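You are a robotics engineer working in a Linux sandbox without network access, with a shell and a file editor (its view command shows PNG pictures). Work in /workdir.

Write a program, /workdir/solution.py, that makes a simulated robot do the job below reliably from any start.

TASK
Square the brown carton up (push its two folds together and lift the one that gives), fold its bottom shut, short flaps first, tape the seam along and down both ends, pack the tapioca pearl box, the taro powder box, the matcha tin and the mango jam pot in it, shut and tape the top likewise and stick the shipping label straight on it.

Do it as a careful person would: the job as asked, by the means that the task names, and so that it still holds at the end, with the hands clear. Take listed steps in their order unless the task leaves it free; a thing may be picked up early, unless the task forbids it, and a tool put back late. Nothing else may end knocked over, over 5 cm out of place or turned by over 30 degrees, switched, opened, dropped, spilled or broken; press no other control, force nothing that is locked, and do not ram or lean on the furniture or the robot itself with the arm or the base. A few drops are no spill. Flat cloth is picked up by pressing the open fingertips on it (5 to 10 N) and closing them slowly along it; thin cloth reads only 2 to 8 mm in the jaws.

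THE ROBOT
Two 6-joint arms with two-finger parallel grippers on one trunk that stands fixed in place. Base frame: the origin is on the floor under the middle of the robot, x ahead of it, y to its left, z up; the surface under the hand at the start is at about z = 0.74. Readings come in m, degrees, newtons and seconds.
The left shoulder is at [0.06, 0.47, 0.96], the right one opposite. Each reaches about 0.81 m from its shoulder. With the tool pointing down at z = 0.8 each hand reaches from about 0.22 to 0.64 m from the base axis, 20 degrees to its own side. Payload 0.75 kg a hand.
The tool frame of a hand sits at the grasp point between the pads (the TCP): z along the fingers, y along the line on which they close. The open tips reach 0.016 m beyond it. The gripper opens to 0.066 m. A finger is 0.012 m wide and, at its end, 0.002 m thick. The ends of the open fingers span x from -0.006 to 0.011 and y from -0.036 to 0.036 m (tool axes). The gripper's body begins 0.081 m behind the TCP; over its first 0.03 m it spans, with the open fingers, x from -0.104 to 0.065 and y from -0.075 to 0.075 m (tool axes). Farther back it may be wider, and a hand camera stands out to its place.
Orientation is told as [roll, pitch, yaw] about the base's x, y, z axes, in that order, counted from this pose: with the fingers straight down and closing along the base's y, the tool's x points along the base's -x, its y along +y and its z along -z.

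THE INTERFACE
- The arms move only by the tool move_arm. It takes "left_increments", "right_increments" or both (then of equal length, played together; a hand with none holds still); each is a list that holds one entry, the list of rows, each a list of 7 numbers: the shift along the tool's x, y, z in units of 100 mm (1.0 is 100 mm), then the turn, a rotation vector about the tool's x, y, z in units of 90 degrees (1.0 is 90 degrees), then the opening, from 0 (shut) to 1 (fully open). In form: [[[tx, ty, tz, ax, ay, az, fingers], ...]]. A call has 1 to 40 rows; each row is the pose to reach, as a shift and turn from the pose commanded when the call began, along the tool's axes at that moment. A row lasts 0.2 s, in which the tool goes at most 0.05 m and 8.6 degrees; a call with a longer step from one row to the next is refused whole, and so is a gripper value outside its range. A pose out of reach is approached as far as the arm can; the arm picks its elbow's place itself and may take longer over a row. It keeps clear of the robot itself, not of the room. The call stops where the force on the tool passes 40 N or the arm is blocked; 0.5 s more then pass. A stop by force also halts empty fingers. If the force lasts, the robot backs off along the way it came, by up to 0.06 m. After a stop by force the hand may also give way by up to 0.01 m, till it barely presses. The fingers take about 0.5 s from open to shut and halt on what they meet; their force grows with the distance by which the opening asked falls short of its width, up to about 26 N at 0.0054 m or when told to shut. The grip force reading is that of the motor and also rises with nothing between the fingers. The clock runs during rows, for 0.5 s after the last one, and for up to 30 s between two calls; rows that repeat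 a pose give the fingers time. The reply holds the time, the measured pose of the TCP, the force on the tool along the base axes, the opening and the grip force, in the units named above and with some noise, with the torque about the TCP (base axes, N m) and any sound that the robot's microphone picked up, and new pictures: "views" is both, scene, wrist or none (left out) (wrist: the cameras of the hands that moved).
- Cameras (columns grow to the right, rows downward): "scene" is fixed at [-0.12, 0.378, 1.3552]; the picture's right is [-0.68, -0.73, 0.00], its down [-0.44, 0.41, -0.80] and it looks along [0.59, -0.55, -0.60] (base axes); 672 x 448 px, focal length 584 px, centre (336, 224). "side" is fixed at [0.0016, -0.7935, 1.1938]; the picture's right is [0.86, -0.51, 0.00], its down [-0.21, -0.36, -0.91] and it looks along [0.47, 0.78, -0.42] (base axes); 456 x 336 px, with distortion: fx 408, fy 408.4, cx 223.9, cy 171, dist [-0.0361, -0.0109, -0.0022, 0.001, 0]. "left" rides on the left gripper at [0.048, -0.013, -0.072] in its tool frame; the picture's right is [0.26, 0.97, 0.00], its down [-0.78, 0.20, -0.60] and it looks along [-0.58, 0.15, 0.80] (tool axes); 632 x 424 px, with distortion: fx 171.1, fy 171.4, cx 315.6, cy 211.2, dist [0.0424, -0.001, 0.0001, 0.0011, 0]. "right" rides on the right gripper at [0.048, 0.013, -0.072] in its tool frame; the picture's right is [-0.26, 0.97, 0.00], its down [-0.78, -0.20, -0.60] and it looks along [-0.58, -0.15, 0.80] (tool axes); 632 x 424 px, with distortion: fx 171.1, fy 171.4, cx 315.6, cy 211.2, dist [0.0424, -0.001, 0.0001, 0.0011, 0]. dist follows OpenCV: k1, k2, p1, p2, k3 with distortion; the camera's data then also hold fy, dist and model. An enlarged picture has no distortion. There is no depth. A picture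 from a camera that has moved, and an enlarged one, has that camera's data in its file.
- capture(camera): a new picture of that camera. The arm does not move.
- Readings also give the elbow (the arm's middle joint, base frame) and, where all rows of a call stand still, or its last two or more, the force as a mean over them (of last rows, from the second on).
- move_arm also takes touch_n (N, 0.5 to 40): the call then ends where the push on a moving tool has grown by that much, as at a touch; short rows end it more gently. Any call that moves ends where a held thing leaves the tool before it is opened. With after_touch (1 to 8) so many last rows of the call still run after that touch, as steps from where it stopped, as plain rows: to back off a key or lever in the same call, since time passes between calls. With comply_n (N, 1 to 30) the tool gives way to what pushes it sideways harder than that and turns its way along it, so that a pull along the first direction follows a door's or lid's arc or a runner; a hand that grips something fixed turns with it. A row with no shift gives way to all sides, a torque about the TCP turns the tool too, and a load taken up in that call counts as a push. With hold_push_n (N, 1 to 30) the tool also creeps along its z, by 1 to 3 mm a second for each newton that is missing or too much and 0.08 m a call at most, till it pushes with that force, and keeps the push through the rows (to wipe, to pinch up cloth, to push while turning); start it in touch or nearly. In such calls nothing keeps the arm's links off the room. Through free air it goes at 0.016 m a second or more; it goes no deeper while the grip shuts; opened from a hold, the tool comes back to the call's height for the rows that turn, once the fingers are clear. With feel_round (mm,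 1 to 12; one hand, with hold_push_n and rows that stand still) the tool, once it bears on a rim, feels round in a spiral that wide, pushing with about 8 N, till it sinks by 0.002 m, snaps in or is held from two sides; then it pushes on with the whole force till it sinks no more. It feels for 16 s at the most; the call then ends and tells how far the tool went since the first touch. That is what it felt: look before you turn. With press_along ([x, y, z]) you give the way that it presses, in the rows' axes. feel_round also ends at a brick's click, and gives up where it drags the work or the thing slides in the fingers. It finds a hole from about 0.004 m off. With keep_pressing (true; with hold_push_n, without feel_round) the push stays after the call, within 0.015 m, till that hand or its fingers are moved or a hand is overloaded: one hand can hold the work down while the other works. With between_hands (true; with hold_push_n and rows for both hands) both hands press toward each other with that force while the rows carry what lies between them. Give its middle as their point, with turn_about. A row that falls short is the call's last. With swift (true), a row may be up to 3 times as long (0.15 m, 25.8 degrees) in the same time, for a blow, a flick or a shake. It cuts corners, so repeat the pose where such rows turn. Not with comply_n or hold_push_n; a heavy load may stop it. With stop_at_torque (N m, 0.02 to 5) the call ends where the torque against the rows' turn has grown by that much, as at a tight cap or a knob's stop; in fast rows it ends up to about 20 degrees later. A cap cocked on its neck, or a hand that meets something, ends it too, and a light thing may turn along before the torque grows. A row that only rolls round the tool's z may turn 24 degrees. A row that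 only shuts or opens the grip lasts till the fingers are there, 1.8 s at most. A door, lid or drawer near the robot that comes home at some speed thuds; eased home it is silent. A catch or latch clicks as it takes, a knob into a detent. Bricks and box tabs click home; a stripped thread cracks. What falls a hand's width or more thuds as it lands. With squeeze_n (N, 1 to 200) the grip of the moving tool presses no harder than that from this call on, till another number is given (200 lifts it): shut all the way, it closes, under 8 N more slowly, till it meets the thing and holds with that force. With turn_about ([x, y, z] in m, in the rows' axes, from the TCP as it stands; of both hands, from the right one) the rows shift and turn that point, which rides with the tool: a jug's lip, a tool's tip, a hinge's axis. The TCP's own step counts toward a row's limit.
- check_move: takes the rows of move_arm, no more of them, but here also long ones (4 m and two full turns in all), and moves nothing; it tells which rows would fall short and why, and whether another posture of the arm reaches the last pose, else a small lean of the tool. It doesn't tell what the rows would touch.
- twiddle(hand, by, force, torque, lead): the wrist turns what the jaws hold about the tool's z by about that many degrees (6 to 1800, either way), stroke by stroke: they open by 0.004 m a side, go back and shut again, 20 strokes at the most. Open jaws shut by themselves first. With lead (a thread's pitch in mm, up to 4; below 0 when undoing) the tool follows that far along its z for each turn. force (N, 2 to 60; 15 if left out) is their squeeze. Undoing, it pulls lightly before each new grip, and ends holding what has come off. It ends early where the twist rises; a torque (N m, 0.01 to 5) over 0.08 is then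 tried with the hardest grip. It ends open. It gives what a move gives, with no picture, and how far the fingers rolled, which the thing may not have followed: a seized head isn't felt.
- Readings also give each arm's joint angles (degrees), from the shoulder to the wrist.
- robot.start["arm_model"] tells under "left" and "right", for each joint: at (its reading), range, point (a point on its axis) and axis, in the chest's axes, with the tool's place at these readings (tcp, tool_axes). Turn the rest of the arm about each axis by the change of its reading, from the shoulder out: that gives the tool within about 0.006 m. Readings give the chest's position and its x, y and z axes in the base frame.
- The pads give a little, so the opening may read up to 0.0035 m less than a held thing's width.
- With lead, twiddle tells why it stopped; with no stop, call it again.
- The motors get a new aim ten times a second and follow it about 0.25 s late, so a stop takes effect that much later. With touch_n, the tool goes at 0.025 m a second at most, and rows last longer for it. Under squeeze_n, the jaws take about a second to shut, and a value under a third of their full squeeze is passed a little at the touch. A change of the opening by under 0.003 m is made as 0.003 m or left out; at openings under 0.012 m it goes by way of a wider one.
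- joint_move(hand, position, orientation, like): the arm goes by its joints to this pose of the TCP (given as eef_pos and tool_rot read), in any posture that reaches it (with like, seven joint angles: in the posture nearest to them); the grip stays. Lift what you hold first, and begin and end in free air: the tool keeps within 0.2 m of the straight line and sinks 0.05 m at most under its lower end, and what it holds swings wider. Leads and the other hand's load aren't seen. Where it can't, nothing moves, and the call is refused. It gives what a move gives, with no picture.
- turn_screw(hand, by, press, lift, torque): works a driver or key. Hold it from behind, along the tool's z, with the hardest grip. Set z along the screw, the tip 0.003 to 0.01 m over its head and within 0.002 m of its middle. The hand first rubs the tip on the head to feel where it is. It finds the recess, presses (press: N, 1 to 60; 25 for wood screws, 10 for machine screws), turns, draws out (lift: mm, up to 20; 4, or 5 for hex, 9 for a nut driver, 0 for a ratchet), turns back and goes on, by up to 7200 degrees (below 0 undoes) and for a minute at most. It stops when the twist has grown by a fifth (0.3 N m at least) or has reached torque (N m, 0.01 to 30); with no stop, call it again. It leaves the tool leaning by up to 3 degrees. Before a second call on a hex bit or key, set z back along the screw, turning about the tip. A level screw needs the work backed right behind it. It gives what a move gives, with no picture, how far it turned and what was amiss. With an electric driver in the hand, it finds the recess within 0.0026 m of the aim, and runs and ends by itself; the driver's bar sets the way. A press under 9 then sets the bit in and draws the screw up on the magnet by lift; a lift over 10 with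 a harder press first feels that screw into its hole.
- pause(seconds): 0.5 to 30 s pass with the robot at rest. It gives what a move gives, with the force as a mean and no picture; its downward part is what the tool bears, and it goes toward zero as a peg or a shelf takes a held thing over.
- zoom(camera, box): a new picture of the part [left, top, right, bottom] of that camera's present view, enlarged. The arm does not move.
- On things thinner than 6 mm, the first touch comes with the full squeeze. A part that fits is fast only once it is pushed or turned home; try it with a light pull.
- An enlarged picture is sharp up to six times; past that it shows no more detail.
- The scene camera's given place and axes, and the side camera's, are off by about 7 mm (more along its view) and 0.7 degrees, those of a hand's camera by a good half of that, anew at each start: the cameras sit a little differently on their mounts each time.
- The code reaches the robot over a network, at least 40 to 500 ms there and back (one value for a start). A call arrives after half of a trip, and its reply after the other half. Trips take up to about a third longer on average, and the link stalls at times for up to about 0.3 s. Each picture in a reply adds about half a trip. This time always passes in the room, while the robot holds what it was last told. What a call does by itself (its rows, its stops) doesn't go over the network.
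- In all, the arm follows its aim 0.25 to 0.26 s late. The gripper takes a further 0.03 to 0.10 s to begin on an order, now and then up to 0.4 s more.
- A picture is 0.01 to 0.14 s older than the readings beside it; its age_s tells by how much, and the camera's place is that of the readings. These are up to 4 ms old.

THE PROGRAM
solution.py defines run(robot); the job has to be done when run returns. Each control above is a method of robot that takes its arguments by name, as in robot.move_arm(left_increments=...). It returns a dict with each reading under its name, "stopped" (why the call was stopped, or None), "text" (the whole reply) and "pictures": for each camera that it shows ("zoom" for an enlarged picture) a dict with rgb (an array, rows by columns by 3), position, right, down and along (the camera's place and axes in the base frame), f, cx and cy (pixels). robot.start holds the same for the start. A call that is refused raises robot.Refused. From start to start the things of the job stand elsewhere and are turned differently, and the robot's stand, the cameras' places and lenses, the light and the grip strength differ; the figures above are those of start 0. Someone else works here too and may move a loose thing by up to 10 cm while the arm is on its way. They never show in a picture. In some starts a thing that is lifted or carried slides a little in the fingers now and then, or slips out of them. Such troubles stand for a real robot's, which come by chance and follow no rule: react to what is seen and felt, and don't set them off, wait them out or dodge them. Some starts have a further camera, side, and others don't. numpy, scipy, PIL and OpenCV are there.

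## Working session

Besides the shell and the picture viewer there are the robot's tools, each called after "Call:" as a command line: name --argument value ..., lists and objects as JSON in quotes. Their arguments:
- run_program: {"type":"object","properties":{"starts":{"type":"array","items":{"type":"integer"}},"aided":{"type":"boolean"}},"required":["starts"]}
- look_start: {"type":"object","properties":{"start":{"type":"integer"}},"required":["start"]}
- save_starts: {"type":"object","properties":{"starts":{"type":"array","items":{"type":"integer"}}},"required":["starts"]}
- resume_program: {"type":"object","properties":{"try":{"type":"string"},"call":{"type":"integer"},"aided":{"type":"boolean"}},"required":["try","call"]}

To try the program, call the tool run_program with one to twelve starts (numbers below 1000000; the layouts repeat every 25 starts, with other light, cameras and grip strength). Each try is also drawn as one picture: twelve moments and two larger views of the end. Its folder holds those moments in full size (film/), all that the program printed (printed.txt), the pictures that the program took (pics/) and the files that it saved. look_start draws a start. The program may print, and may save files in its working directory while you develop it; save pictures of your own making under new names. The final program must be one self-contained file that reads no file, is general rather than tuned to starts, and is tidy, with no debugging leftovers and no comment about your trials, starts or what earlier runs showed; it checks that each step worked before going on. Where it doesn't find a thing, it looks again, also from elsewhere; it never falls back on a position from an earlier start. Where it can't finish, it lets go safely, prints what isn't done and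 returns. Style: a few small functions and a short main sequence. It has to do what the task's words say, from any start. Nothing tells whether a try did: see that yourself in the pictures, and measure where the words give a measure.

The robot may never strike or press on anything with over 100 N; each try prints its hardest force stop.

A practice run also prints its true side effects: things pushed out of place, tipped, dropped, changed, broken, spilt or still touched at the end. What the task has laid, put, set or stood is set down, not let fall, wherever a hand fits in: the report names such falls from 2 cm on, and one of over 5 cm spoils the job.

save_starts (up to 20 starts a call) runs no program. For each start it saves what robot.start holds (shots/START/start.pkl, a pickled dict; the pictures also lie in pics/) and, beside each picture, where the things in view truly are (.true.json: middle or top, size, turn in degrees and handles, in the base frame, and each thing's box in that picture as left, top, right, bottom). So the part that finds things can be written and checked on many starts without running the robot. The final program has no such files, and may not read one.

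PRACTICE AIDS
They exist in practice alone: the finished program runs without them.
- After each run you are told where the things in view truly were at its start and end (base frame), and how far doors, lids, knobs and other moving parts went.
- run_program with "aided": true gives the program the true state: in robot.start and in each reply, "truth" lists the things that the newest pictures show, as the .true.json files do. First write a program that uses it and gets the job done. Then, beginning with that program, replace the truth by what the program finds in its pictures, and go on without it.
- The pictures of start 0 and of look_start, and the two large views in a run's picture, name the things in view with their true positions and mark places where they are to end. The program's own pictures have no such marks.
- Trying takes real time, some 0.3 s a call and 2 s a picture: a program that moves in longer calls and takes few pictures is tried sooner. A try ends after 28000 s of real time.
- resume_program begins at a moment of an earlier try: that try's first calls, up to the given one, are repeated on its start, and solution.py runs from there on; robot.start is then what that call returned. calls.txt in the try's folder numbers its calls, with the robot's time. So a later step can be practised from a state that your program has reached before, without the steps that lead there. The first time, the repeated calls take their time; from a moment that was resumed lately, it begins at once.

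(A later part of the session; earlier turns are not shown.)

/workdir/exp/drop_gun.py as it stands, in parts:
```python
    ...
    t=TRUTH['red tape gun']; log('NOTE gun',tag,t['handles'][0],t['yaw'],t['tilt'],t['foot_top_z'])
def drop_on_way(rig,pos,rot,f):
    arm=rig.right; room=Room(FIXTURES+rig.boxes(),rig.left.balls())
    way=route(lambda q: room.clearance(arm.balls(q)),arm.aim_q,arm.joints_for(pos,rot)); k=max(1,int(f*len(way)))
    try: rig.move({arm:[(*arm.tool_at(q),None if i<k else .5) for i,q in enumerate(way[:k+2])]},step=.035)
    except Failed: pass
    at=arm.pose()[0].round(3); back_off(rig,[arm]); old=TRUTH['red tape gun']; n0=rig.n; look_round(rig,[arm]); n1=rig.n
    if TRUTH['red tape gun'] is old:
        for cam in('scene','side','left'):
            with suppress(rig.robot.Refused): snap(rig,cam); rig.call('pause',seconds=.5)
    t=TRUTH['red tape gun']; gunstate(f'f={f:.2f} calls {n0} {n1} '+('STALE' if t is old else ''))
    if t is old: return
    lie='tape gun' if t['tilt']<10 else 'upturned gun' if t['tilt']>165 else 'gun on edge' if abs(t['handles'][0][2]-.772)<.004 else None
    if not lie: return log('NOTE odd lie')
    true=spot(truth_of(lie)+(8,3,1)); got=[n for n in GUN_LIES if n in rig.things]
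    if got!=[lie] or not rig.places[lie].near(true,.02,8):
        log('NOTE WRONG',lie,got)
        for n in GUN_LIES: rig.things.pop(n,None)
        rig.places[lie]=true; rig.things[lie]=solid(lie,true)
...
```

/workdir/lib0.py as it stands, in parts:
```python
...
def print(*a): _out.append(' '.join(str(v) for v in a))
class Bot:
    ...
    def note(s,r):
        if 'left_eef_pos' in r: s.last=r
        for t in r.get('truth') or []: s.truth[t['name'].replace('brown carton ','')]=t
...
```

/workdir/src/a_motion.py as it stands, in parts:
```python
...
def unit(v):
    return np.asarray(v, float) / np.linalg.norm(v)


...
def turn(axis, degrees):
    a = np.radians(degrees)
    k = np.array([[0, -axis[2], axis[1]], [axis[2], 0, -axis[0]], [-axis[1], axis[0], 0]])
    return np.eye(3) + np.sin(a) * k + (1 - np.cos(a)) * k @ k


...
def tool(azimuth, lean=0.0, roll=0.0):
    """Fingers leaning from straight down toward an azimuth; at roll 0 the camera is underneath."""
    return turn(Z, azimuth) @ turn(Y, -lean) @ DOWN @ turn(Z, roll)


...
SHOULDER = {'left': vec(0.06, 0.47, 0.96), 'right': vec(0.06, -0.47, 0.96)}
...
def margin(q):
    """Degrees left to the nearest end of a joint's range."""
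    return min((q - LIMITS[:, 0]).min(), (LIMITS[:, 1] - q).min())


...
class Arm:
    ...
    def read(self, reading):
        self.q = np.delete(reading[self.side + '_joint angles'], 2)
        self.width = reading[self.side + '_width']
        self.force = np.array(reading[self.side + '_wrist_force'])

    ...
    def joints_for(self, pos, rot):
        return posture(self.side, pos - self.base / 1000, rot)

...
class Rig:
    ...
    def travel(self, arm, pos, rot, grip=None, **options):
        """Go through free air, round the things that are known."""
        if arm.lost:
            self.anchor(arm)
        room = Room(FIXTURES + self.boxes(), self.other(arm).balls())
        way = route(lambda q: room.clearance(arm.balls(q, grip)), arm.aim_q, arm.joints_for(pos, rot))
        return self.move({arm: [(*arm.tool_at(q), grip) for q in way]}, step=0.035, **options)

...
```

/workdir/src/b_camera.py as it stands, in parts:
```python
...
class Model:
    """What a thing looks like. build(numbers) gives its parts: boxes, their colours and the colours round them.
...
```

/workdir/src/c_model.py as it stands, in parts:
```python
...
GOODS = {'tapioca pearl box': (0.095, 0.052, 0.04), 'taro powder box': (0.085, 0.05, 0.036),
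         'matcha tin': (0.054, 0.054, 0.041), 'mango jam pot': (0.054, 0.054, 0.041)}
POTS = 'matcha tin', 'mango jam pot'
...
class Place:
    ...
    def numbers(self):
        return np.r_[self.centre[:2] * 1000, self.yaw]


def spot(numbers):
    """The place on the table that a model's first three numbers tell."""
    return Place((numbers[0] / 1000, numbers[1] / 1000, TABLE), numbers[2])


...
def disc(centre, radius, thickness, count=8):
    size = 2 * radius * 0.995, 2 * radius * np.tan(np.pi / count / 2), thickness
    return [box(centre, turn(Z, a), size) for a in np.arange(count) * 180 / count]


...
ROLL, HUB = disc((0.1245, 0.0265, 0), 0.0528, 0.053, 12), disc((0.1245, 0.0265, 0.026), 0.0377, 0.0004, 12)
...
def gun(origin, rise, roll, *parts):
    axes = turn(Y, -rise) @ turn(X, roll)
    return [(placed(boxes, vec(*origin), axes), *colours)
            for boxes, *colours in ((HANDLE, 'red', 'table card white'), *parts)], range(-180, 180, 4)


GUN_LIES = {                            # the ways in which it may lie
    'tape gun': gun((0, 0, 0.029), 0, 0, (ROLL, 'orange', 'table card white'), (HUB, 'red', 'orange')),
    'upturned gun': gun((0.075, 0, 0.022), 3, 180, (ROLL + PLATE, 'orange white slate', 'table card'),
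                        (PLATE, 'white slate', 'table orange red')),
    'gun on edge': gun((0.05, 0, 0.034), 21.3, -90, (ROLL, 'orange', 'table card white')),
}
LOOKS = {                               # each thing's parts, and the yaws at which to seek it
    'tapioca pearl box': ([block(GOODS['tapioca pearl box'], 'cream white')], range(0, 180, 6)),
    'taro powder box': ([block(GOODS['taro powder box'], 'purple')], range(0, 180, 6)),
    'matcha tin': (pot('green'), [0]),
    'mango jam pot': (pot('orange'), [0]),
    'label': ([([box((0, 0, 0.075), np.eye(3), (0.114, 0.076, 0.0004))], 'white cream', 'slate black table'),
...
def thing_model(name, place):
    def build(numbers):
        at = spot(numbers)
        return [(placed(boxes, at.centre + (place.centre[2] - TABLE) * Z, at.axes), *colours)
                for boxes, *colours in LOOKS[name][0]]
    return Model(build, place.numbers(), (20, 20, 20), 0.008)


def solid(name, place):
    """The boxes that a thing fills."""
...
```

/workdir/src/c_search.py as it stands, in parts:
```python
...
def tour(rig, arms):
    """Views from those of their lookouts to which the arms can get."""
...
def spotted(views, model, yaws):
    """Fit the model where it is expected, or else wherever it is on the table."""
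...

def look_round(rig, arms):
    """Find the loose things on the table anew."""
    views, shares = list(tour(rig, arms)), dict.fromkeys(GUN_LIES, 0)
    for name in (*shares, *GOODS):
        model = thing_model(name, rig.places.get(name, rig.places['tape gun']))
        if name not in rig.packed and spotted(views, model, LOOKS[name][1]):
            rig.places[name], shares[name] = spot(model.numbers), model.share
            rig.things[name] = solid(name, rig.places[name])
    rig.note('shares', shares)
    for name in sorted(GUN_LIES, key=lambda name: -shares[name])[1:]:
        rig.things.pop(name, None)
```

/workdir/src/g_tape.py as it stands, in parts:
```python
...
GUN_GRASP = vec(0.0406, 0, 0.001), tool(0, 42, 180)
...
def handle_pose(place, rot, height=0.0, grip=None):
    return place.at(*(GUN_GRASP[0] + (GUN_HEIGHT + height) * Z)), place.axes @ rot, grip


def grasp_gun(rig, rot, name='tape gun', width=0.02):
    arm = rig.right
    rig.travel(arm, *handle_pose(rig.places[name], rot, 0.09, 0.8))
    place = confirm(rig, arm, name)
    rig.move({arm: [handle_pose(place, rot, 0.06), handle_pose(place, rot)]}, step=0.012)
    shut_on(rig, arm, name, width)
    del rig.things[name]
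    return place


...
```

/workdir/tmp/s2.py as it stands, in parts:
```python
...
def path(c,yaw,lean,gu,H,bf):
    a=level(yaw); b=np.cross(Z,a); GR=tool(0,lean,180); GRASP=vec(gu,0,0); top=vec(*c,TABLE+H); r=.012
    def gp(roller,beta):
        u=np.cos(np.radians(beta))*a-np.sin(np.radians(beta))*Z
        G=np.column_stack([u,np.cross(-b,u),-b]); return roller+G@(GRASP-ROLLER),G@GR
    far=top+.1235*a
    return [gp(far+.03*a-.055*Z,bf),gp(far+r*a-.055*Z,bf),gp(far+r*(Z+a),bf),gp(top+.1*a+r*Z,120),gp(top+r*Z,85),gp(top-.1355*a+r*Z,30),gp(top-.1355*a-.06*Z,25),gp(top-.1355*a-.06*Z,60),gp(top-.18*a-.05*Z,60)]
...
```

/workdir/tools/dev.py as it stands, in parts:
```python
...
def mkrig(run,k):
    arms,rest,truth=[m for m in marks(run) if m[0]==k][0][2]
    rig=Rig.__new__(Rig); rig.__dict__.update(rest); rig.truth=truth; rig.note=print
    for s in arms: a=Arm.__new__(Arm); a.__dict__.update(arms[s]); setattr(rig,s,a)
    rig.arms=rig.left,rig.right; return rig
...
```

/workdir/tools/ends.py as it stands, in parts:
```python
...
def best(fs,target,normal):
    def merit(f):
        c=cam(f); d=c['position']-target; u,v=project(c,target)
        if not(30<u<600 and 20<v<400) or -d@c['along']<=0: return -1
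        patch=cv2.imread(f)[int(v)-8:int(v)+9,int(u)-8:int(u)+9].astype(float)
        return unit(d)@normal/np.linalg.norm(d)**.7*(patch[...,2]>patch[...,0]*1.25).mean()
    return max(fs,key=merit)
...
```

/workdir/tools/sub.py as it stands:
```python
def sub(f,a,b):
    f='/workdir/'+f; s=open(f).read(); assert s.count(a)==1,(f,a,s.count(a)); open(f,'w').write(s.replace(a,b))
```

View /workdir/tmp/m1.png

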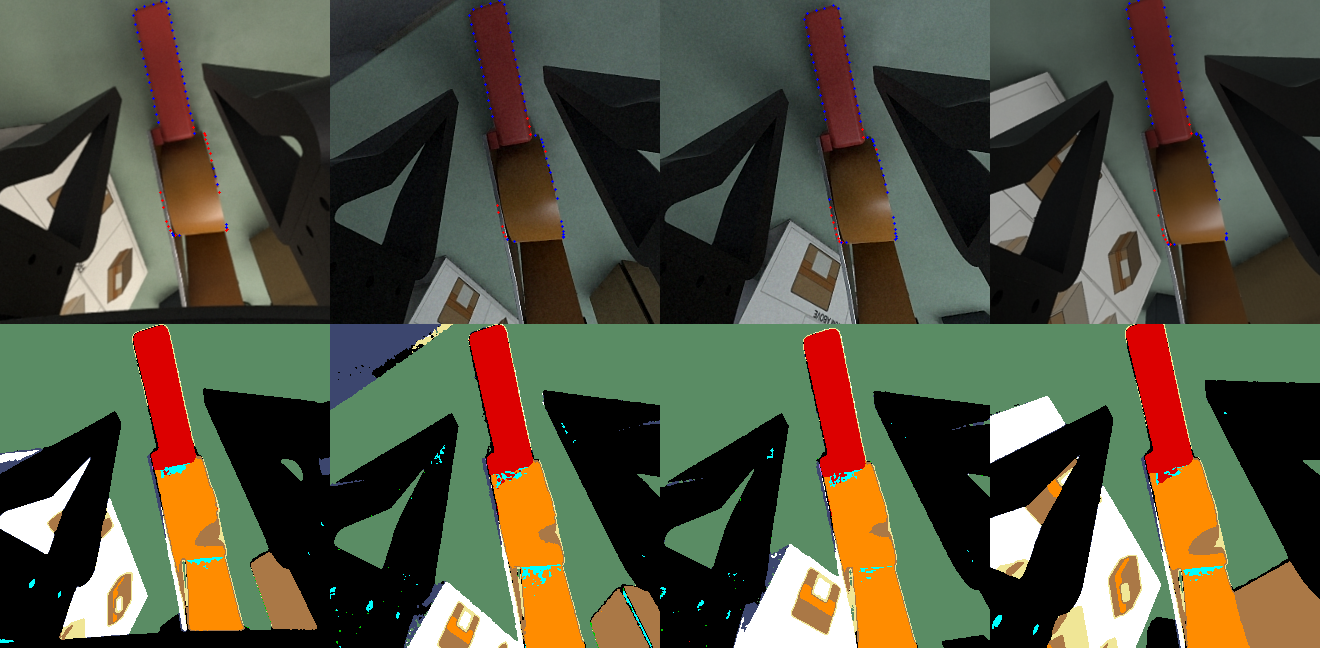

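```bash
cd /workdir && python3 - <<'E'
import sys; sys.path.insert(0,'tools')
from sub import sub
sub('src/c_model.py',"""    'gun on edge': gun((0.05, 0, 0.034), 21.3, -90, (ROLL, 'orange', 'table card white')),
""","""    'gun on edge': gun((0.05, 0, 0.034), 21.3, -90,
                       (disc((0.1245, 0.0265, 0), 0.0528, 0.049, 12), 'orange card', 'table white slate')),
""")
sub('src/c_model.py',"return Model(build, place.numbers(), (20, 20, 20), 0.008)","return Model(build, place.numbers(), (20, 20, 0.1 if name in POTS else 20), 0.008)")
s=open('src/c_search.py').read(); a=s.index('def look_round')
s=s[:a]+'''def look_round(rig, arms):
    """Find the loose things on the table anew, each in the way of lying that fits it best."""
    views = list(tour(rig, arms))
    for lies, least in [(GUN_LIES, 0.42)] + [([name], 0.55) for name in GOODS if name not in rig.packed]:
        for name in lies:
            model = thing_model(name, rig.places.get(name, rig.places['tape gun']))
            if least < 0.7 and spotted(views, model, LOOKS[name][1]) and model.share > least:
                rig.note('round', name, model)
                least, rig.places[name] = model.share, spot(model.numbers)
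                rig.things = {other: boxes for other, boxes in rig.things.items() if other not in lies}
                rig.things[name] = solid(name, rig.places[name])
'''
open('src/c_search.py','w').write(s)
sub('src/g_tape.py','''    arm = rig.right
    rig.travel(arm, *handle_pose(rig.places[name], rot, 0.09, 0.8))
''','''    """The hand leans outward as far as it must to get there."""
    arm, place = rig.right, rig.places[name]
    across = place.axes.T @ unit(np.cross(place.centre - SHOULDER['right'], Z))
    rot = max((turn(across, lean) @ rot for lean in range(0, 36, 5)),
              key=lambda rot: min(8, margin(arm.joints_for(*handle_pose(place, rot, 0.09)[:2]))))
    rig.travel(arm, *handle_pose(place, rot, 0.09, 0.8))
''')
E
python3 - <<'E'
import sys; sys.path.insert(0,'tools')
from dev import *
rig=mkrig('109_start310',6); arm=rig.right
for pl,rot in (((731,-658,123),tool(0,-10)),((654,-522,84),tool(0,-10)),((729,-552,113),tool(0,-10)),((702,-622,165),tool(0,-10,180)),((370,-645,0),GUN_GRASP[1]),((370,-645,12),GUN_GRASP[1]),((370,-645,-12),GUN_GRASP[1])):
    place=spot(pl); across = place.axes.T @ unit(np.cross(place.centre - SHOULDER['right'], Z))
    print(pl,[round(margin(arm.joints_for(*handle_pose(place,turn(across,l)@rot,.09)[:2]))) for l in range(0,36,5)])
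E
sed -i 's/drop_on_way(rig,pos,rot,f):/drop_on_way(rig,pos,rot,f):/' exp/drop_gun.py; tools/mk.sh exp/drop_gun.py
```

```text
(731, -658, 123) [-9, -9, -9, 8, 15, 19, 22, 22]
(654, -522, 84) [-9, 12, 18, 23, 26, 29, 32, 27]
(729, -552, 113) [-9, -9, -9, 10, 16, 20, 23, 25]
(702, -622, 165) [12, 19, 23, 26, 29, 24, 16, 7]
(370, -645, 0) [20, 21, 25, 31, 33, 31, 30, 29]
(370, -645, 12) [29, 29, 30, 34, 35, 34, 32, 31]
(370, -645, -12) [11, 15, 22, 26, 21, 18, 16, 15]
```

Call:
run_program --starts '[5,16,22,7]' --aided true

```text
start 5: the program ran to its end; ended at 1676 s after 662 calls; force stops 1, the hardest at 40 N; side effects: parcel back bottom is still touched; parcel front bottom is still touched; picture: runs/113_start5/film.png
truly, at the start (base frame, m): brown carton middle [0.414, -0.086, 0.742], turned -77.0 degrees; tapioca pearl box middle [0.298, 0.167, 0.76], turned -92.0 degrees; brown carton inside top [0.371, -0.096, 0.828], turned -77.0 degrees; taro powder box middle [0.33, 0.341, 0.758], turned 78.0 degrees; matcha tin middle [0.393, 0.105, 0.76], turned 157.0 degrees; mango jam pot middle [0.487, 0.375, 0.76], turned 149.0 degrees; shipping label middle [0.547, 0.207, 0.815], turned -83.0 degrees; brown carton left bottom flap middle [0.318, -0.072, 0.749], turned to 0.0 degrees (shut 90.0, open 0.0); brown carton front bottom flap middle [0.323, -0.107, 0.742], turned to 0.0 degrees (shut 90.0, open 0.0); brown carton left wall middle [0.406, -0.052, 0.749], turned to 2.0 degrees (shut 90.0, open 0.0); label feeder middle [0.573, 0.21, 0.777], turned -83.0 degrees; brown carton back bottom flap middle [0.361, -0.273, 0.752], turned to 0.0 degrees (shut 90.0, open 0.0); brown carton left top flap middle [0.494, -0.031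, 0.749], turned to 0.0 degrees (shut 90.0, open 0.0); brown carton front top flap middle [0.505, -0.065, 0.742], turned to 0.0 degrees (shut 90.0, open 0.0); brown carton back wall middle [0.452, -0.251, 0.752], turned to 178.0 degrees (shut 90.0, open 0.0); brown carton right bottom flap middle [0.372, -0.306, 0.745], turned to -0.0 degrees (shut 90.0, open 0.0)
truly, at the end (base frame, m): brown carton middle [0.404, -0.088, 0.876], turned 147.0 degrees; tapioca pearl box middle [0.298, 0.167, 0.76], turned -92.0 degrees; brown carton inside top [0.356, -0.16, 0.921], turned 147.0 degrees; taro powder box middle [0.33, 0.341, 0.758], turned 78.0 degrees; matcha tin middle [0.393, 0.105, 0.76], turned 157.0 degrees; mango jam pot middle [0.487, 0.375, 0.76], turned 149.0 degrees; shipping label middle [0.547, 0.207, 0.815], turned -83.0 degrees; brown carton right bottom flap middle [0.292, -0.117, 0.923], turned to 90.4 degrees (shut 90.0, open 0.0); brown carton right wall middle [0.255, -0.094, 0.876], turned to 90.4 degrees (shut 90.0, open 0.0); brown carton front bottom flap middle [0.38, -0.124, 0.927], turned to 90.3 degrees (shut 90.0, open 0.0); brown carton back bottom flap middle [0.334, -0.198, 0.927], turned to 90.3 degrees (shut 90.0, open 0.0); brown carton back wall middle [0.31, -0.234, 0.876], turned to 89.6 degrees (shut 90.0, open 0.0); brown carton right top flap middle [0.256, -0.094, 0.786], turned to 0.3 degrees (shut 90.0, open 0.0); brown carton left bottom flap middle [0.422, -0.204, 0.923], turned to 90.4 degrees (shut 90.0, open 0.0); brown carton front top flap middle [0.404, -0.088, 0.783], turned to 0.5 degrees (shut 90.0, open 0.0); brown carton back top flap middle [0.31, -0.234, 0.783], turned to 0.0 degrees (shut 90.0, open 0.0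)
truly, parts that move: brown carton left bottom flap turns from 90 (shut) to 0 (open) degrees: 0 at the start, -0.3 to 138.7 on the way, 90.4 at the end; brown carton front bottom flap turns from 90 (shut) to 0 (open) degrees: 0 at the start, -7.8 to 90.3 on the way, 90.3 at the end; brown carton left wall turns from 90 (shut) to 0 (open) degrees: 2 at the start, 2 to 135 on the way, 90.4 at the end; brown carton back bottom flap turns from 90 (shut) to 0 (open) degrees: 0 at the start, -4.7 to 90.3 on the way, 90.3 at the end; brown carton left top flap turns from 90 (shut) to 0 (open) degrees: 0 at the start, 0 to 0 on the way, 0 at the end; brown carton front top flap turns from 90 (shut) to 0 (open) degrees: 0 at the start, -2.9 to 7.5 on the way, 0.5 at the end; brown carton back wall turns from 90 (shut) to 0 (open) degrees: 178 at the start, 45 to 178 on the way, 89.6 at the end; brown carton right bottom flap turns from 90 (shut) to 0 (open) degrees: -0 at the start, -0 to 137.4 on the way, 90.4 at the end
Trying again: an arm was stopped.
Trying again: the tape gun is not to be seen.

start 16: the program ran to its end; ended at 1782 s after 651 calls; force stops 0; side effects: parcel back bottom is still touched; parcel front bottom is still touched; picture: runs/113_start16/film.png
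truly, at the start (base frame, m): brown carton middle [0.44, -0.105, 0.742], turned -90.0 degrees; tapioca pearl box middle [0.352, 0.228, 0.76], turned 178.0 degrees; brown carton inside top [0.395, -0.105, 0.828], turned -90.0 degrees; taro powder box middle [0.408, 0.086, 0.758], turned -107.0 degrees; matcha tin middle [0.305, 0.124, 0.76], turned 27.0 degrees; mango jam pot middle [0.485, 0.246, 0.76], turned -111.0 degrees; shipping label middle [0.605, 0.14, 0.815], turned -90.0 degrees; brown carton left bottom flap middle [0.35, -0.07, 0.749], turned to 0.0 degrees (shut 90.0, open 0.0); brown carton front bottom flap middle [0.346, -0.105, 0.742], turned to 0.0 degrees (shut 90.0, open 0.0); brown carton left wall middle [0.44, -0.07, 0.749], turned to 2.0 degrees (shut 90.0, open 0.0); brown carton back bottom flap middle [0.346, -0.275, 0.752], turned to 0.0 degrees (shut 90.0, open 0.0); brown carton back wall middle [0.44, -0.275, 0.752], turned to 178.0 degrees (shut 90.0, open 0.0); brown carton left top flap middle [0.53, -0.07, 0.749], turned to 0.0 degrees (shut 90.0, open 0.0); brown carton front top flap middle [0.534, -0.105, 0.742], turned to 0.0 degrees (shut 90.0, open 0.0); brown carton back top flap middle [0.534, -0.275, 0.752], turned to 0.0 degrees (shut 90.0, open 0.0)
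truly, at the end (base frame, m): brown carton middle [0.394, -0.094, 0.876], turned 143.0 degrees; tapioca pearl box middle [0.352, 0.228, 0.76], turned 178.0 degrees; brown carton inside top [0.342, -0.164, 0.921], turned 143.0 degrees; taro powder box middle [0.408, 0.086, 0.758], turned -107.0 degrees; matcha tin middle [0.305, 0.124, 0.76], turned 27.0 degrees; mango jam pot middle [0.485, 0.246, 0.76], turned -111.0 degrees; shipping label middle [0.605, 0.14, 0.815], turned -90.0 degrees; brown carton right bottom flap middle [0.279, -0.116, 0.921], turned to 92.2 degrees (shut 90.0, open 0.0); brown carton right wall middle [0.244, -0.091, 0.876], turned to 89.9 degrees (shut 90.0, open 0.0); brown carton front bottom flap middle [0.368, -0.129, 0.927], turned to 90.4 degrees (shut 90.0, open 0.0); brown carton back bottom flap middle [0.315, -0.199, 0.927], turned to 90.4 degrees (shut 90.0, open 0.0); brown carton back wall middle [0.29, -0.233, 0.876], turned to 90.1 degrees (shut 90.0, open 0.0); brown carton left bottom flap middle [0.405, -0.211, 0.922], turned to 92.2 degrees (shut 90.0, open 0.0); brown carton right top flap middle [0.245, -0.091, 0.786], turned to 0.3 degrees (shut 90.0, open 0.0); brown carton front top flap middle [0.394, -0.094, 0.783], turned to 0.2 degrees (shut 90.0, open 0.0); brown carton back top flap middle [0.29, -0.233, 0.783], turned to 0.4 degrees (shut 90.0, open 0.0)
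truly, parts that move: brown carton left bottom flap turns from 90 (shut) to 0 (open) degrees: 0 at the start, 0 to 139.1 on the way, 92.2 at the end; brown carton front bottom flap turns from 90 (shut) to 0 (open) degrees: 0 at the start, -8 to 90.4 on the way, 90.4 at the end; brown carton left wall turns from 90 (shut) to 0 (open) degrees: 2 at the start, 2 to 135 on the way, 89.9 at the end; brown carton back bottom flap turns from 90 (shut) to 0 (open) degrees: 0 at the start, -4.2 to 90.4 on the way, 90.4 at the end; brown carton back wall turns from 90 (shut) to 0 (open) degrees: 178 at the start, 45 to 178 on the way, 90.1 at the end; brown carton left top flap turns from 90 (shut) to 0 (open) degrees: 0 at the start, 0 to 1.3 on the way, 0.9 at the end; brown carton front top flap turns from 90 (shut) to 0 (open) degrees: 0 at the start, -2.6 to 2 on the way, 0.2 at the end; brown carton back top flap turns from 90 (shut) to 0 (open) degrees: 0 at the start, -3.1 to 1.4 on the way, 0.4 at the end
Trying again: the tape gun is not in the fingers.
Trying again: a pose is out of reach.

start 22: the program ran to its end; ended at 1549 s after 628 calls; force stops 0; side effects: parcel back bottom is still touched; parcel front bottom is still touched; picture: runs/113_start22/film.png
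truly, at the start (base frame, m): brown carton middle [0.396, -0.146, 0.742], turned -96.0 degrees; tapioca pearl box middle [0.356, 0.036, 0.76], turned 12.0 degrees; brown carton inside top [0.352, -0.142, 0.828], turned -96.0 degrees; taro powder box middle [0.436, 0.19, 0.758], turned -64.0 degrees; matcha tin middle [0.462, 0.051, 0.76], turned 48.0 degrees; mango jam pot middle [0.586, 0.244, 0.76], turned 141.0 degrees; shipping label middle [0.596, 0.035, 0.815], turned -107.0 degrees; brown carton left bottom flap middle [0.311, -0.102, 0.749], turned to 0.0 degrees (shut 90.0, open 0.0); brown carton front bottom flap middle [0.303, -0.136, 0.742], turned to 0.0 degrees (shut 90.0, open 0.0); brown carton left wall middle [0.4, -0.112, 0.749], turned to 2.0 degrees (shut 90.0, open 0.0); label feeder middle [0.621, 0.028, 0.777], turned -107.0 degrees; brown carton left top flap middle [0.49, -0.121, 0.749], turned to 0.0 degrees (shut 90.0, open 0.0); brown carton back bottom flap middle [0.285, -0.305, 0.752], turned to 0.0 degrees (shut 90.0, open 0.0); brown carton front top flap middle [0.49, -0.156, 0.742], turned to 0.0 degrees (shut 90.0, open 0.0); brown carton back wall middle [0.378, -0.315, 0.752], turned to 178.0 degrees (shut 90.0, open 0.0); brown carton right wall middle [0.375, -0.35, 0.745], turned to 2.0 degrees (shut 90.0, open 0.0)
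truly, at the end (base frame, m): brown carton middle [0.395, -0.097, 0.876], turned 144.0 degrees; tapioca pearl box middle [0.301, 0.098, 0.76], turned -120.0 degrees; brown carton inside top [0.344, -0.168, 0.921], turned 144.0 degrees; taro powder box middle [0.436, 0.19, 0.758], turned -64.0 degrees; matcha tin middle [0.462, 0.051, 0.76], turned 48.0 degrees; mango jam pot middle [0.586, 0.244, 0.76], turned 141.0 degrees; shipping label middle [0.596, 0.035, 0.815], turned -107.0 degrees; brown carton right bottom flap middle [0.279, -0.122, 0.921], turned to 93.0 degrees (shut 90.0, open 0.0); brown carton right wall middle [0.244, -0.097, 0.876], turned to 89.1 degrees (shut 90.0, open 0.0); brown carton front bottom flap middle [0.37, -0.133, 0.927], turned to 90.4 degrees (shut 90.0, open 0.0); brown carton back bottom flap middle [0.317, -0.202, 0.927], turned to 90.4 degrees (shut 90.0, open 0.0); brown carton back wall middle [0.292, -0.237, 0.876], turned to 90.9 degrees (shut 90.0, open 0.0); brown carton right top flap middle [0.245, -0.097, 0.786], turned to 0.4 degrees (shut 90.0, open 0.0); brown carton left bottom flap middle [0.408, -0.213, 0.921], turned to 92.6 degrees (shut 90.0, open 0.0); red tape gun middle [0.689, -0.47, 0.789], turned 111.0 degrees; brown carton front top flap middle [0.395, -0.097, 0.783], turned to -0.6 degrees (shut 90.0, open 0.0)
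truly, parts that move: brown carton left bottom flap turns from 90 (shut) to 0 (open) degrees: 0 at the start, -0.4 to 141.3 on the way, 92.6 at the end; brown carton front bottom flap turns from 90 (shut) to 0 (open) degrees: 0 at the start, -7.2 to 90.4 on the way, 90.4 at the end; brown carton left wall turns from 90 (shut) to 0 (open) degrees: 2 at the start, 2 to 135 on the way, 89.1 at the end; brown carton left top flap turns from 90 (shut) to 0 (open) degrees: 0 at the start, 0 to 0 on the way, 0 at the end; brown carton back bottom flap turns from 90 (shut) to 0 (open) degrees: 0 at the start, -4.5 to 90.5 on the way, 90.4 at the end; brown carton front top flap turns from 90 (shut) to 0 (open) degrees: 0 at the start, -2.7 to 1.1 on the way, -0.6 at the end; brown carton back wall turns from 90 (shut) to 0 (open) degrees: 178 at the start, 45 to 178 on the way, 90.9 at the end; brown carton right wall turns from 90 (shut) to 0 (open) degrees: 2 at the start, 2 to 135 on the way, 89.1 at the end
Trying again: the tape gun is not where it was.
Trying again: something is in the way of the hand at the gun on edge.

start 7: the program ran to its end; ended at 319 s after 135 calls; force stops 0; side effects: none; picture: runs/113_start7/film.png
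truly, at the start (base frame, m): brown carton middle [0.391, -0.183, 0.742], turned -71.0 degrees; tapioca pearl box middle [0.312, 0.067, 0.76], turned 28.0 degrees; brown carton inside top [0.349, -0.198, 0.828], turned -71.0 degrees; taro powder box middle [0.413, 0.025, 0.758], turned -99.0 degrees; matcha tin middle [0.345, 0.171, 0.76], turned -125.0 degrees; mango jam pot middle [0.454, 0.136, 0.76], turned 55.0 degrees; shipping label middle [0.603, 0.041, 0.815], turned -109.0 degrees; brown carton left wall middle [0.379, -0.15, 0.749], turned to 2.0 degrees (shut 90.0, open 0.0); brown carton left bottom flap middle [0.294, -0.18, 0.749], turned to 0.0 degrees (shut 90.0, open 0.0); brown carton front bottom flap middle [0.302, -0.214, 0.742], turned to 0.0 degrees (shut 90.0, open 0.0); brown carton left top flap middle [0.464, -0.12, 0.749], turned to 0.0 degrees (shut 90.0, open 0.0); brown carton front top flap middle [0.479, -0.152, 0.742], turned to 0.0 degrees (shut 90.0, open 0.0); brown carton back wall middle [0.447, -0.343, 0.752], turned to 178.0 degrees (shut 90.0, open 0.0); brown carton back bottom flap middle [0.359, -0.374, 0.752], turned to 0.0 degrees (shut 90.0, open 0.0); brown carton back top flap middle [0.536, -0.312, 0.752], turned to 0.0 degrees (shut 90.0, open 0.0); brown carton right wall middle [0.459, -0.377, 0.745], turned to 2.0 degrees (shut 90.0, open 0.0)
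truly, at the end (base frame, m): tapioca pearl box middle [0.312, 0.067, 0.76], turned 28.0 degrees; brown carton inside top [0.349, -0.198, 0.828], turned -71.0 degrees; taro powder box middle [0.508, 0.037, 0.758], turned -106.0 degrees; matcha tin middle [0.345, 0.171, 0.76], turned -125.0 degrees; mango jam pot middle [0.454, 0.136, 0.76], turned 55.0 degrees; shipping label middle [0.603, 0.041, 0.815], turned -109.0 degrees; brown carton back bottom flap middle [0.359, -0.374, 0.752], turned to 0.0 degrees (shut 90.0, open 0.0); brown carton right bottom flap middle [0.374, -0.406, 0.745], turned to -0.0 degrees (shut 90.0, open 0.0); brown carton back wall middle [0.447, -0.343, 0.752], turned to 178.0 degrees (shut 90.0, open 0.0); brown carton right wall middle [0.459, -0.377, 0.745], turned to 2.0 degrees (shut 90.0, open 0.0); red tape gun middle [0.45, -0.627, 0.769], turned 0.0 degrees; brown carton back top flap middle [0.536, -0.312, 0.752], turned to 0.0 degrees (shut 90.0, open 0.0); brown carton right top flap middle [0.544, -0.347, 0.745], turned to -0.0 degrees (shut 90.0, open 0.0); brown carton front bottom flap middle [0.302, -0.214, 0.742], turned to 0.0 degrees (shut 90.0, open 0.0); brown carton left bottom flap middle [0.294, -0.18, 0.749], turned to 0.0 degrees (shut 90.0, open 0.0)
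truly, parts that move: brown carton left wall turns from 90 (shut) to 0 (open) degrees: 2 at the start, 2 to 2 on the way, 2 at the end; brown carton left bottom flap turns from 90 (shut) to 0 (open) degrees: 0 at the start, 0 to 0 on the way, 0 at the end; brown carton front bottom flap turns from 90 (shut) to 0 (open) degrees: 0 at the start, 0 to 0 on the way, 0 at the end; brown carton left top flap turns from 90 (shut) to 0 (open) degrees: 0 at the start, 0 to 0 on the way, 0 at the end; brown carton front top flap turns from 90 (shut) to 0 (open) degrees: 0 at the start, 0 to 0 on the way, 0 at the end; brown carton back wall turns from 90 (shut) to 0 (open) degrees: 178 at the start, 178 to 178 on the way, 178 at the end; brown carton back bottom flap turns from 90 (shut) to 0 (open) degrees: 0 at the start, 0 to 0 on the way, 0 at the end; brown carton back top flap turns from 90 (shut) to 0 (open) degrees: 0 at the start, 0 to 0 on the way, 0 at the end
Trying again: the taro powder box is not where it was.
```

```bash
cd /workdir; for s in 5 16 22; do echo "# $s"; sed -n '/== 100/,$p' runs/113_start$s/out.txt | grep -v '^==' | grep 'WRONG\|odd\|RETRY\|round [tug][apu][ptn][^i]\|STOP\|FAIL' | cut -c1-150; done; tail -8 runs/113_start7/out.txt | cut -c1-200
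```

```text
# 5
[323] round upturned gun [ 701.7 -582.1  131.1] share 0.58
[372] round gun on edge [ 448.5 -651.2   68. ] share 0.60
[431] round upturned gun [ 550.3 -693.8  119.4] share 0.63
[480] round upturned gun [ 754.1 -578.   147.1] share 0.71
[529] round gun on edge [ 229.9 -666.3   22.7] share 0.52
[615] RETRY Failed('the tape gun is not to be seen')
[659] RETRY Failed('the tape gun is not to be seen')
FAIL Failed('the tape gun is not to be seen') grasp_gun:1426 > confirm:807 > locate:799 > find:1898 > find:791
# 16
[257] round upturned gun [ 392.  -592.2   79.1] share 0.60
[300] round tape gun [ 729.3 -522.6  105.6] share 0.85
[311] RETRY Failed('the tape gun is not in the fingers')
[333] round tape gun [ 730.4 -522.3  106. ] share 0.75
[372] round gun on edge [ 316.7 -542.9   14.1] share 0.56
[424] round gun on edge [ 604.7 -628.4  104.2] share 0.61
[477] round upturned gun [ 659.  -613.7  161.2] share 0.77
[521] round gun on edge [ 265.  -531.6    7.5] share 0.63
[573] round gun on edge [ 574.2 -591.    99.5] share 0.54
[626] round upturned gun [ 285.1 -414.4   11.1] share 0.70
[626] RETRY Failed('a pose is out of reach')
[648] round upturned gun [ 284.8 -414.7   11.1] share 0.57
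[648] RETRY Failed('a pose is out of reach')
FAIL Failed('a pose is out of reach') slide_gun:1466 > turn_gun_over:1445 > grasp_gun:1425 > travel:325 > route:179
# 22
[287] round tape gun [ 377.  -630.1    2.1] share 0.91
[322] round tape gun [ 688.7 -557.5  105.5] share 0.84
[367] round tape gun [ 669.5 -500.5  130.3] share 0.84
[413] round tape gun [ 624.1 -490.9   92.5] share 0.79
[419] RETRY Failed('the tape gun is not where it was')
[441] round tape gun [ 624.4 -490.8   92.6] share 0.83
[480] round upturned gun [ 614.6 -563.8  157.6] share 0.69
[530] round gun on edge [ 485.  -742.8   69.2] share 0.71
[589] round gun on edge [ 728.6 -596.7  113.9] share 0.47
[599] RETRY Failed('something is in the way of the hand at the gun on edge')
[621] round gun on edge [ 731.9 -596.9  113.1] share 0.47
[625] RETRY Failed('something is in the way of the hand at the gun on edge')
FAIL Failed('something is in the way of the hand at the gun on edge') slide_gun:1464 > tip_gun_down:1453 > grasp_gun:1428 > shut_on:1294
[68] RETRY Failed('the taro powder box is not where it was')
[129] round tape gun [ 370.  -643.1    0.2] share 0.86
[129] round tapioca pearl box [319.8  68.1  28.1] share 0.73
[129] round taro powder box [516.7  38.3  73.2] share 0.95
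[129] round matcha tin [352.5 173.    0. ] share 0.97
[129] round mango jam pot [461.4 137.8   0. ] share 0.80
[129] RETRY Failed('the taro powder box is out of reach')
FAIL Failed('the taro powder box is out of reach') attempt:1699 > make_room:1714 > clear_way:1340 > shift:1326 > plan_carry:1288
```

```bash
cd /workdir && wc -l src/* && cat tools/final.sh tools/mk.sh tools/res.sh && cat src/f_goods.py
```

```text
    5 src/_head.txt
  368 src/a_motion.py
  213 src/b_camera.py
  143 src/c_model.py
  152 src/c_search.py
  242 src/d_square.py
  117 src/e_flaps.py
  166 src/f_goods.py
  212 src/g_tape.py
   56 src/h_label.py
  177 src/i_main.py
   89 src/z_dev.py
 1940 total
#!/bin/bash
# builds the tidy solution.py
cd /workdir; cat src/_head.txt src/[a-y]_*.py | grep -v 'rig\.note(\|model\.found' > solution.py; python3 -m py_compile solution.py
awk 'length>120{print "long line "FNR": "length}' solution.py; wc -l solution.py
#!/bin/bash
cd /workdir; cat src/[a-y]_*.py src/z_dev.py "$@" > solution.py; python3 -m py_compile solution.py
#!/bin/bash
# res.sh RUN K [LAST]: build a solution that resumes at step K; prints the call number
cd /workdir; echo "def main(rig): resume(rig,'$1',$2); steps(rig,$2,${3:-99})" > exp/res.py; tools/mk.sh exp/res.py
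python3 - <<E
import pickle,sys,types
m=sys.modules['devplace']=types.ModuleType('devplace'); m.Place=type('Place',(),{})
print('call',[n for k,n,_ in pickle.load(open('runs/$1/marks.pkl','rb')) if k==$2])
E


# ---------------------------------------------------------------- the goods

BITE = 0.007                            # from the top of a thing down to the grasp point
PACKING = 15, 180                       # the lean and roll with which a hand fits into the carton
STYLES = list(product((0, 15, 30, 38, 45, 52), (0, 180), (0, 13, -13, 21, -21)))     # lean, roll and sideways swing
SLOTS = (1, 1), (1, -1), (-1, 1), (-1, -1)      # far or near, left or right
ASIDE = range(260, 501, 40), range(100, 381, 40), range(-90, 90, 30)        # x, y and yaw of spots out of the way
HANDY = range(280, 461, 20), range(-60, 61, 15), range(0, 61, 15)           # and of spots that both hands reach


def hold(name, place, spin, lean, roll, swing=0):
    """The pose of a hand that holds one of the goods across its width."""
    swung = place.axes @ turn(level(spin), swing)
    return place.at(0, 0, GOODS[name][2] - BITE) + 0.011 * swung[:, 2] * (X + Y), swung @ tool(spin, lean, roll)


def bulk(name, place):
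    """One of the goods as balls."""
    length, width, height = GOODS[name]
    return np.array([(*place.at(end * (length - width) / 2, 0, height / 2), 0.033) for end in (-1, 1)])


def free_spots(rig, name, xs, ys, yaws, merit=1.0):
    """(merit, place) for the places at which the thing has room."""
    room, places = Room(rig.boxes(name)), [spot(n) for n in product(xs, ys, [0] if name in POTS else yaws)]
    gaps = [min(room.clearance(bulk(name, place)), spare(rig, bulk(name, place)) - 0.025) for place in places]
    return [(min(merit, gap / 0.025), place) for gap, place in zip(gaps, places) if gap > 0]


def best_grip(rig, arm, name, place, style):
    """(ease, grip) for the best of the grips of this style."""
    def ease(grip):
        pos, rot = hold(name, place, *grip)
        return rig.ease(arm, [(pos + up * Z, rot) for up in (0, 0.025, 0.048, 0.07)], name), grip

    return max(ease((spin, *style)) for spin in range(0, 360, 15 if name in POTS else 180))


def plan_carry(rig, name, spots):
    """The best arm, grip, spot and grip at that spot, for bringing a thing to one of the spots."""
    takes = [(*best_grip(rig, arm, name, rig.places[name], style), arm) for arm in rig.arms for style in STYLES]
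    takes = [(take * (1 - abs(grip[3]) / 30), grip, arm) for take, grip, arm in takes if take > 0]
    best, plan = 0, None
    for take, grip, arm in sorted(takes, key=lambda take: 0.002 * take[1][1] - take[0]):
        for merit, place in sorted(spots, key=lambda spot: -spot[0]):
            if take * merit > 1.1 * best:
                leave, last_grip = best_grip(rig, arm, name, place, grip[1:3])
                if take * min(merit, leave) > best:
                    best, plan = take * min(merit, leave), (arm, grip, place, last_grip)
    if not plan:
        raise Failed(f'the {name} is out of reach')
    return plan


def shut_on(rig, arm, name, width):
    if arm.trail() > 0.01:
        raise Failed(f'something is in the way of the hand at the {name}')
    rig.go(arm, grip=0)
    if abs(arm.width - width) > 0.006:
        raise Failed(f'the {name} is not in the fingers')


def pick(rig, arm, name, grip):
    park(rig, rig.other(arm))
    pos, rot = hold(name, rig.places[name], *grip)
    rig.travel(arm, pos + 0.07 * Z, rot, 1)
    place = confirm(rig, arm, name)
    pos, rot = hold(name, place, *grip)
    rig.go(arm, pos + 0.05 * Z, rot)
    rig.go(arm, pos, step=0.012)
    shut_on(rig, arm, name, GOODS[name][1])
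    del rig.things[name]
    arm.load = [(*rot.T @ (ball[:3] - pos), ball[3]) for ball in bulk(name, place)]
    arm.weight, arm.source = (1.3, np.zeros(3)), (pos, rot)
    rig.go(arm, pos + 0.07 * Z)


def put(rig, arm, pos, rot, way=(0.07 * Z,)):
    """Come down by way of these offsets, let go and go back."""
    rig.travel(arm, pos + way[0], rot)
    rig.move({arm: [(pos + offset, rot, None) for offset in (*way[1:], 0.015 * Z)]}, step=0.012)
    arm.unload()
    rig.go(arm, pos, step=0.005)
    rig.go(arm, grip=1)
    rig.move({arm: [(pos + offset, rot, None) for offset in way[::-1]]}, step=0.02)


def shift(rig, name, spots):
    arm, grip, place, last_grip = plan_carry(rig, name, spots)
    pick(rig, arm, name, grip)
    put(rig, arm, *hold(name, place, *last_grip))
    rig.places[name] = place
    locate(rig, name, [look(rig, arm)])


def clear_way(rig, zone):
    """Move the goods that are in the zone aside, if need be from hand to hand by way of the table."""
    for _ in range(10):
        blocking = [name for name in GOODS if Room(zone).clearance(bulk(name, rig.places[name])) < 0]
        if not blocking:
            return
        name = max(blocking, key=lambda name: rig.places[name].centre[1])
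        shift(rig, name, free_spots(rig, name, *ASIDE) + free_spots(rig, name, *HANDY, 0.2))
    raise Failed('there is no room for the carton')


def fetch(rig, name):
    """Take one of the goods with the right hand's packing grip; if need be, bring it within reach of that."""
    def packing(place):
        return best_grip(rig, rig.right, name, place, PACKING)

    if packing(rig.places[name])[0] < 0.4:
        shift(rig, name, [(min(merit, packing(place)[0]), place) for merit, place in free_spots(rig, name, *HANDY)])
    ease, grip = packing(rig.places[name])
    if ease < 0:
        raise Failed(f'the {name} is out of reach')
    pick(rig, rig.right, name, grip)


def slot_place(carton, end, side):
    return carton.shifted(0.055 * end, 0.036 * side, 2 * CARD)


def slot_poses(name, carton, end, side):
    """The hand is nearly as wide as the carton: it swings its fingers aside and threads in end by end.
    Gives its last pose and the offsets on the way there."""
    _, width, height = GOODS[name]
    swing = turn(X, 15 * side)
    pos = vec(end * 0.055, side * 0.012, 2 * CARD) + swing @ vec(0, side * width / 2, height - BITE)
    way = [carton.axes @ vec(0, side * out, up) for out, up in
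           ((0.002, 0.21), (0.002, 0.08), (-0.009, 0.068), (-0.009, 0.04), (0, 0.03))]
    return carton.at(*pos), carton.axes @ swing @ tool(90 - 90 * end, *PACKING), way


def within(carton, place):
    return (np.abs(carton.axes.T @ (place.centre - carton.centre))[:2] < (LENGTH / 2, WIDTH / 2)).all()


def seen_inside(rig, name, carton, end, side):
    """Look into the carton, from both its ends if need be."""
    model, views = thing_model(name, slot_place(carton, end, side)), []
    for over in (end, -end):
        pos, rot, way = slot_poses(name, carton, over, side)
        rig.travel(rig.right, pos + way[0], rot, 1)
        views.append(look(rig, rig.right))
        if spotted(views, model, LOOKS[name][1]):
            rig.places[name] = spot(model.numbers)
            rig.note('inside', model)
            return within(carton, rig.places[name])
    return False


def pack(rig, name):
    """Set one of the goods in the first free quarter of the carton, unless it has slipped in already."""
    carton = find_carton(rig, carton_model('upright', rig.places['carton']), rig.arms)
    taken = Room(FIXTURES[1:] + [b for other in rig.packed for b in solid(other, rig.places[other])])
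    slot = max(SLOTS, key=lambda slot: min(-0.003, taken.clearance(bulk(name, slot_place(carton, *slot)))))
    if name in rig.things and not within(carton, rig.places[name]):
        fetch(rig, name)
        put(rig, rig.right, *slot_poses(name, carton, *slot))
    rig.things.pop(name, None)
    if not seen_inside(rig, name, carton, *slot):
        raise Failed(f'the {name} is not in the carton')
    rig.packed.append(name)
```

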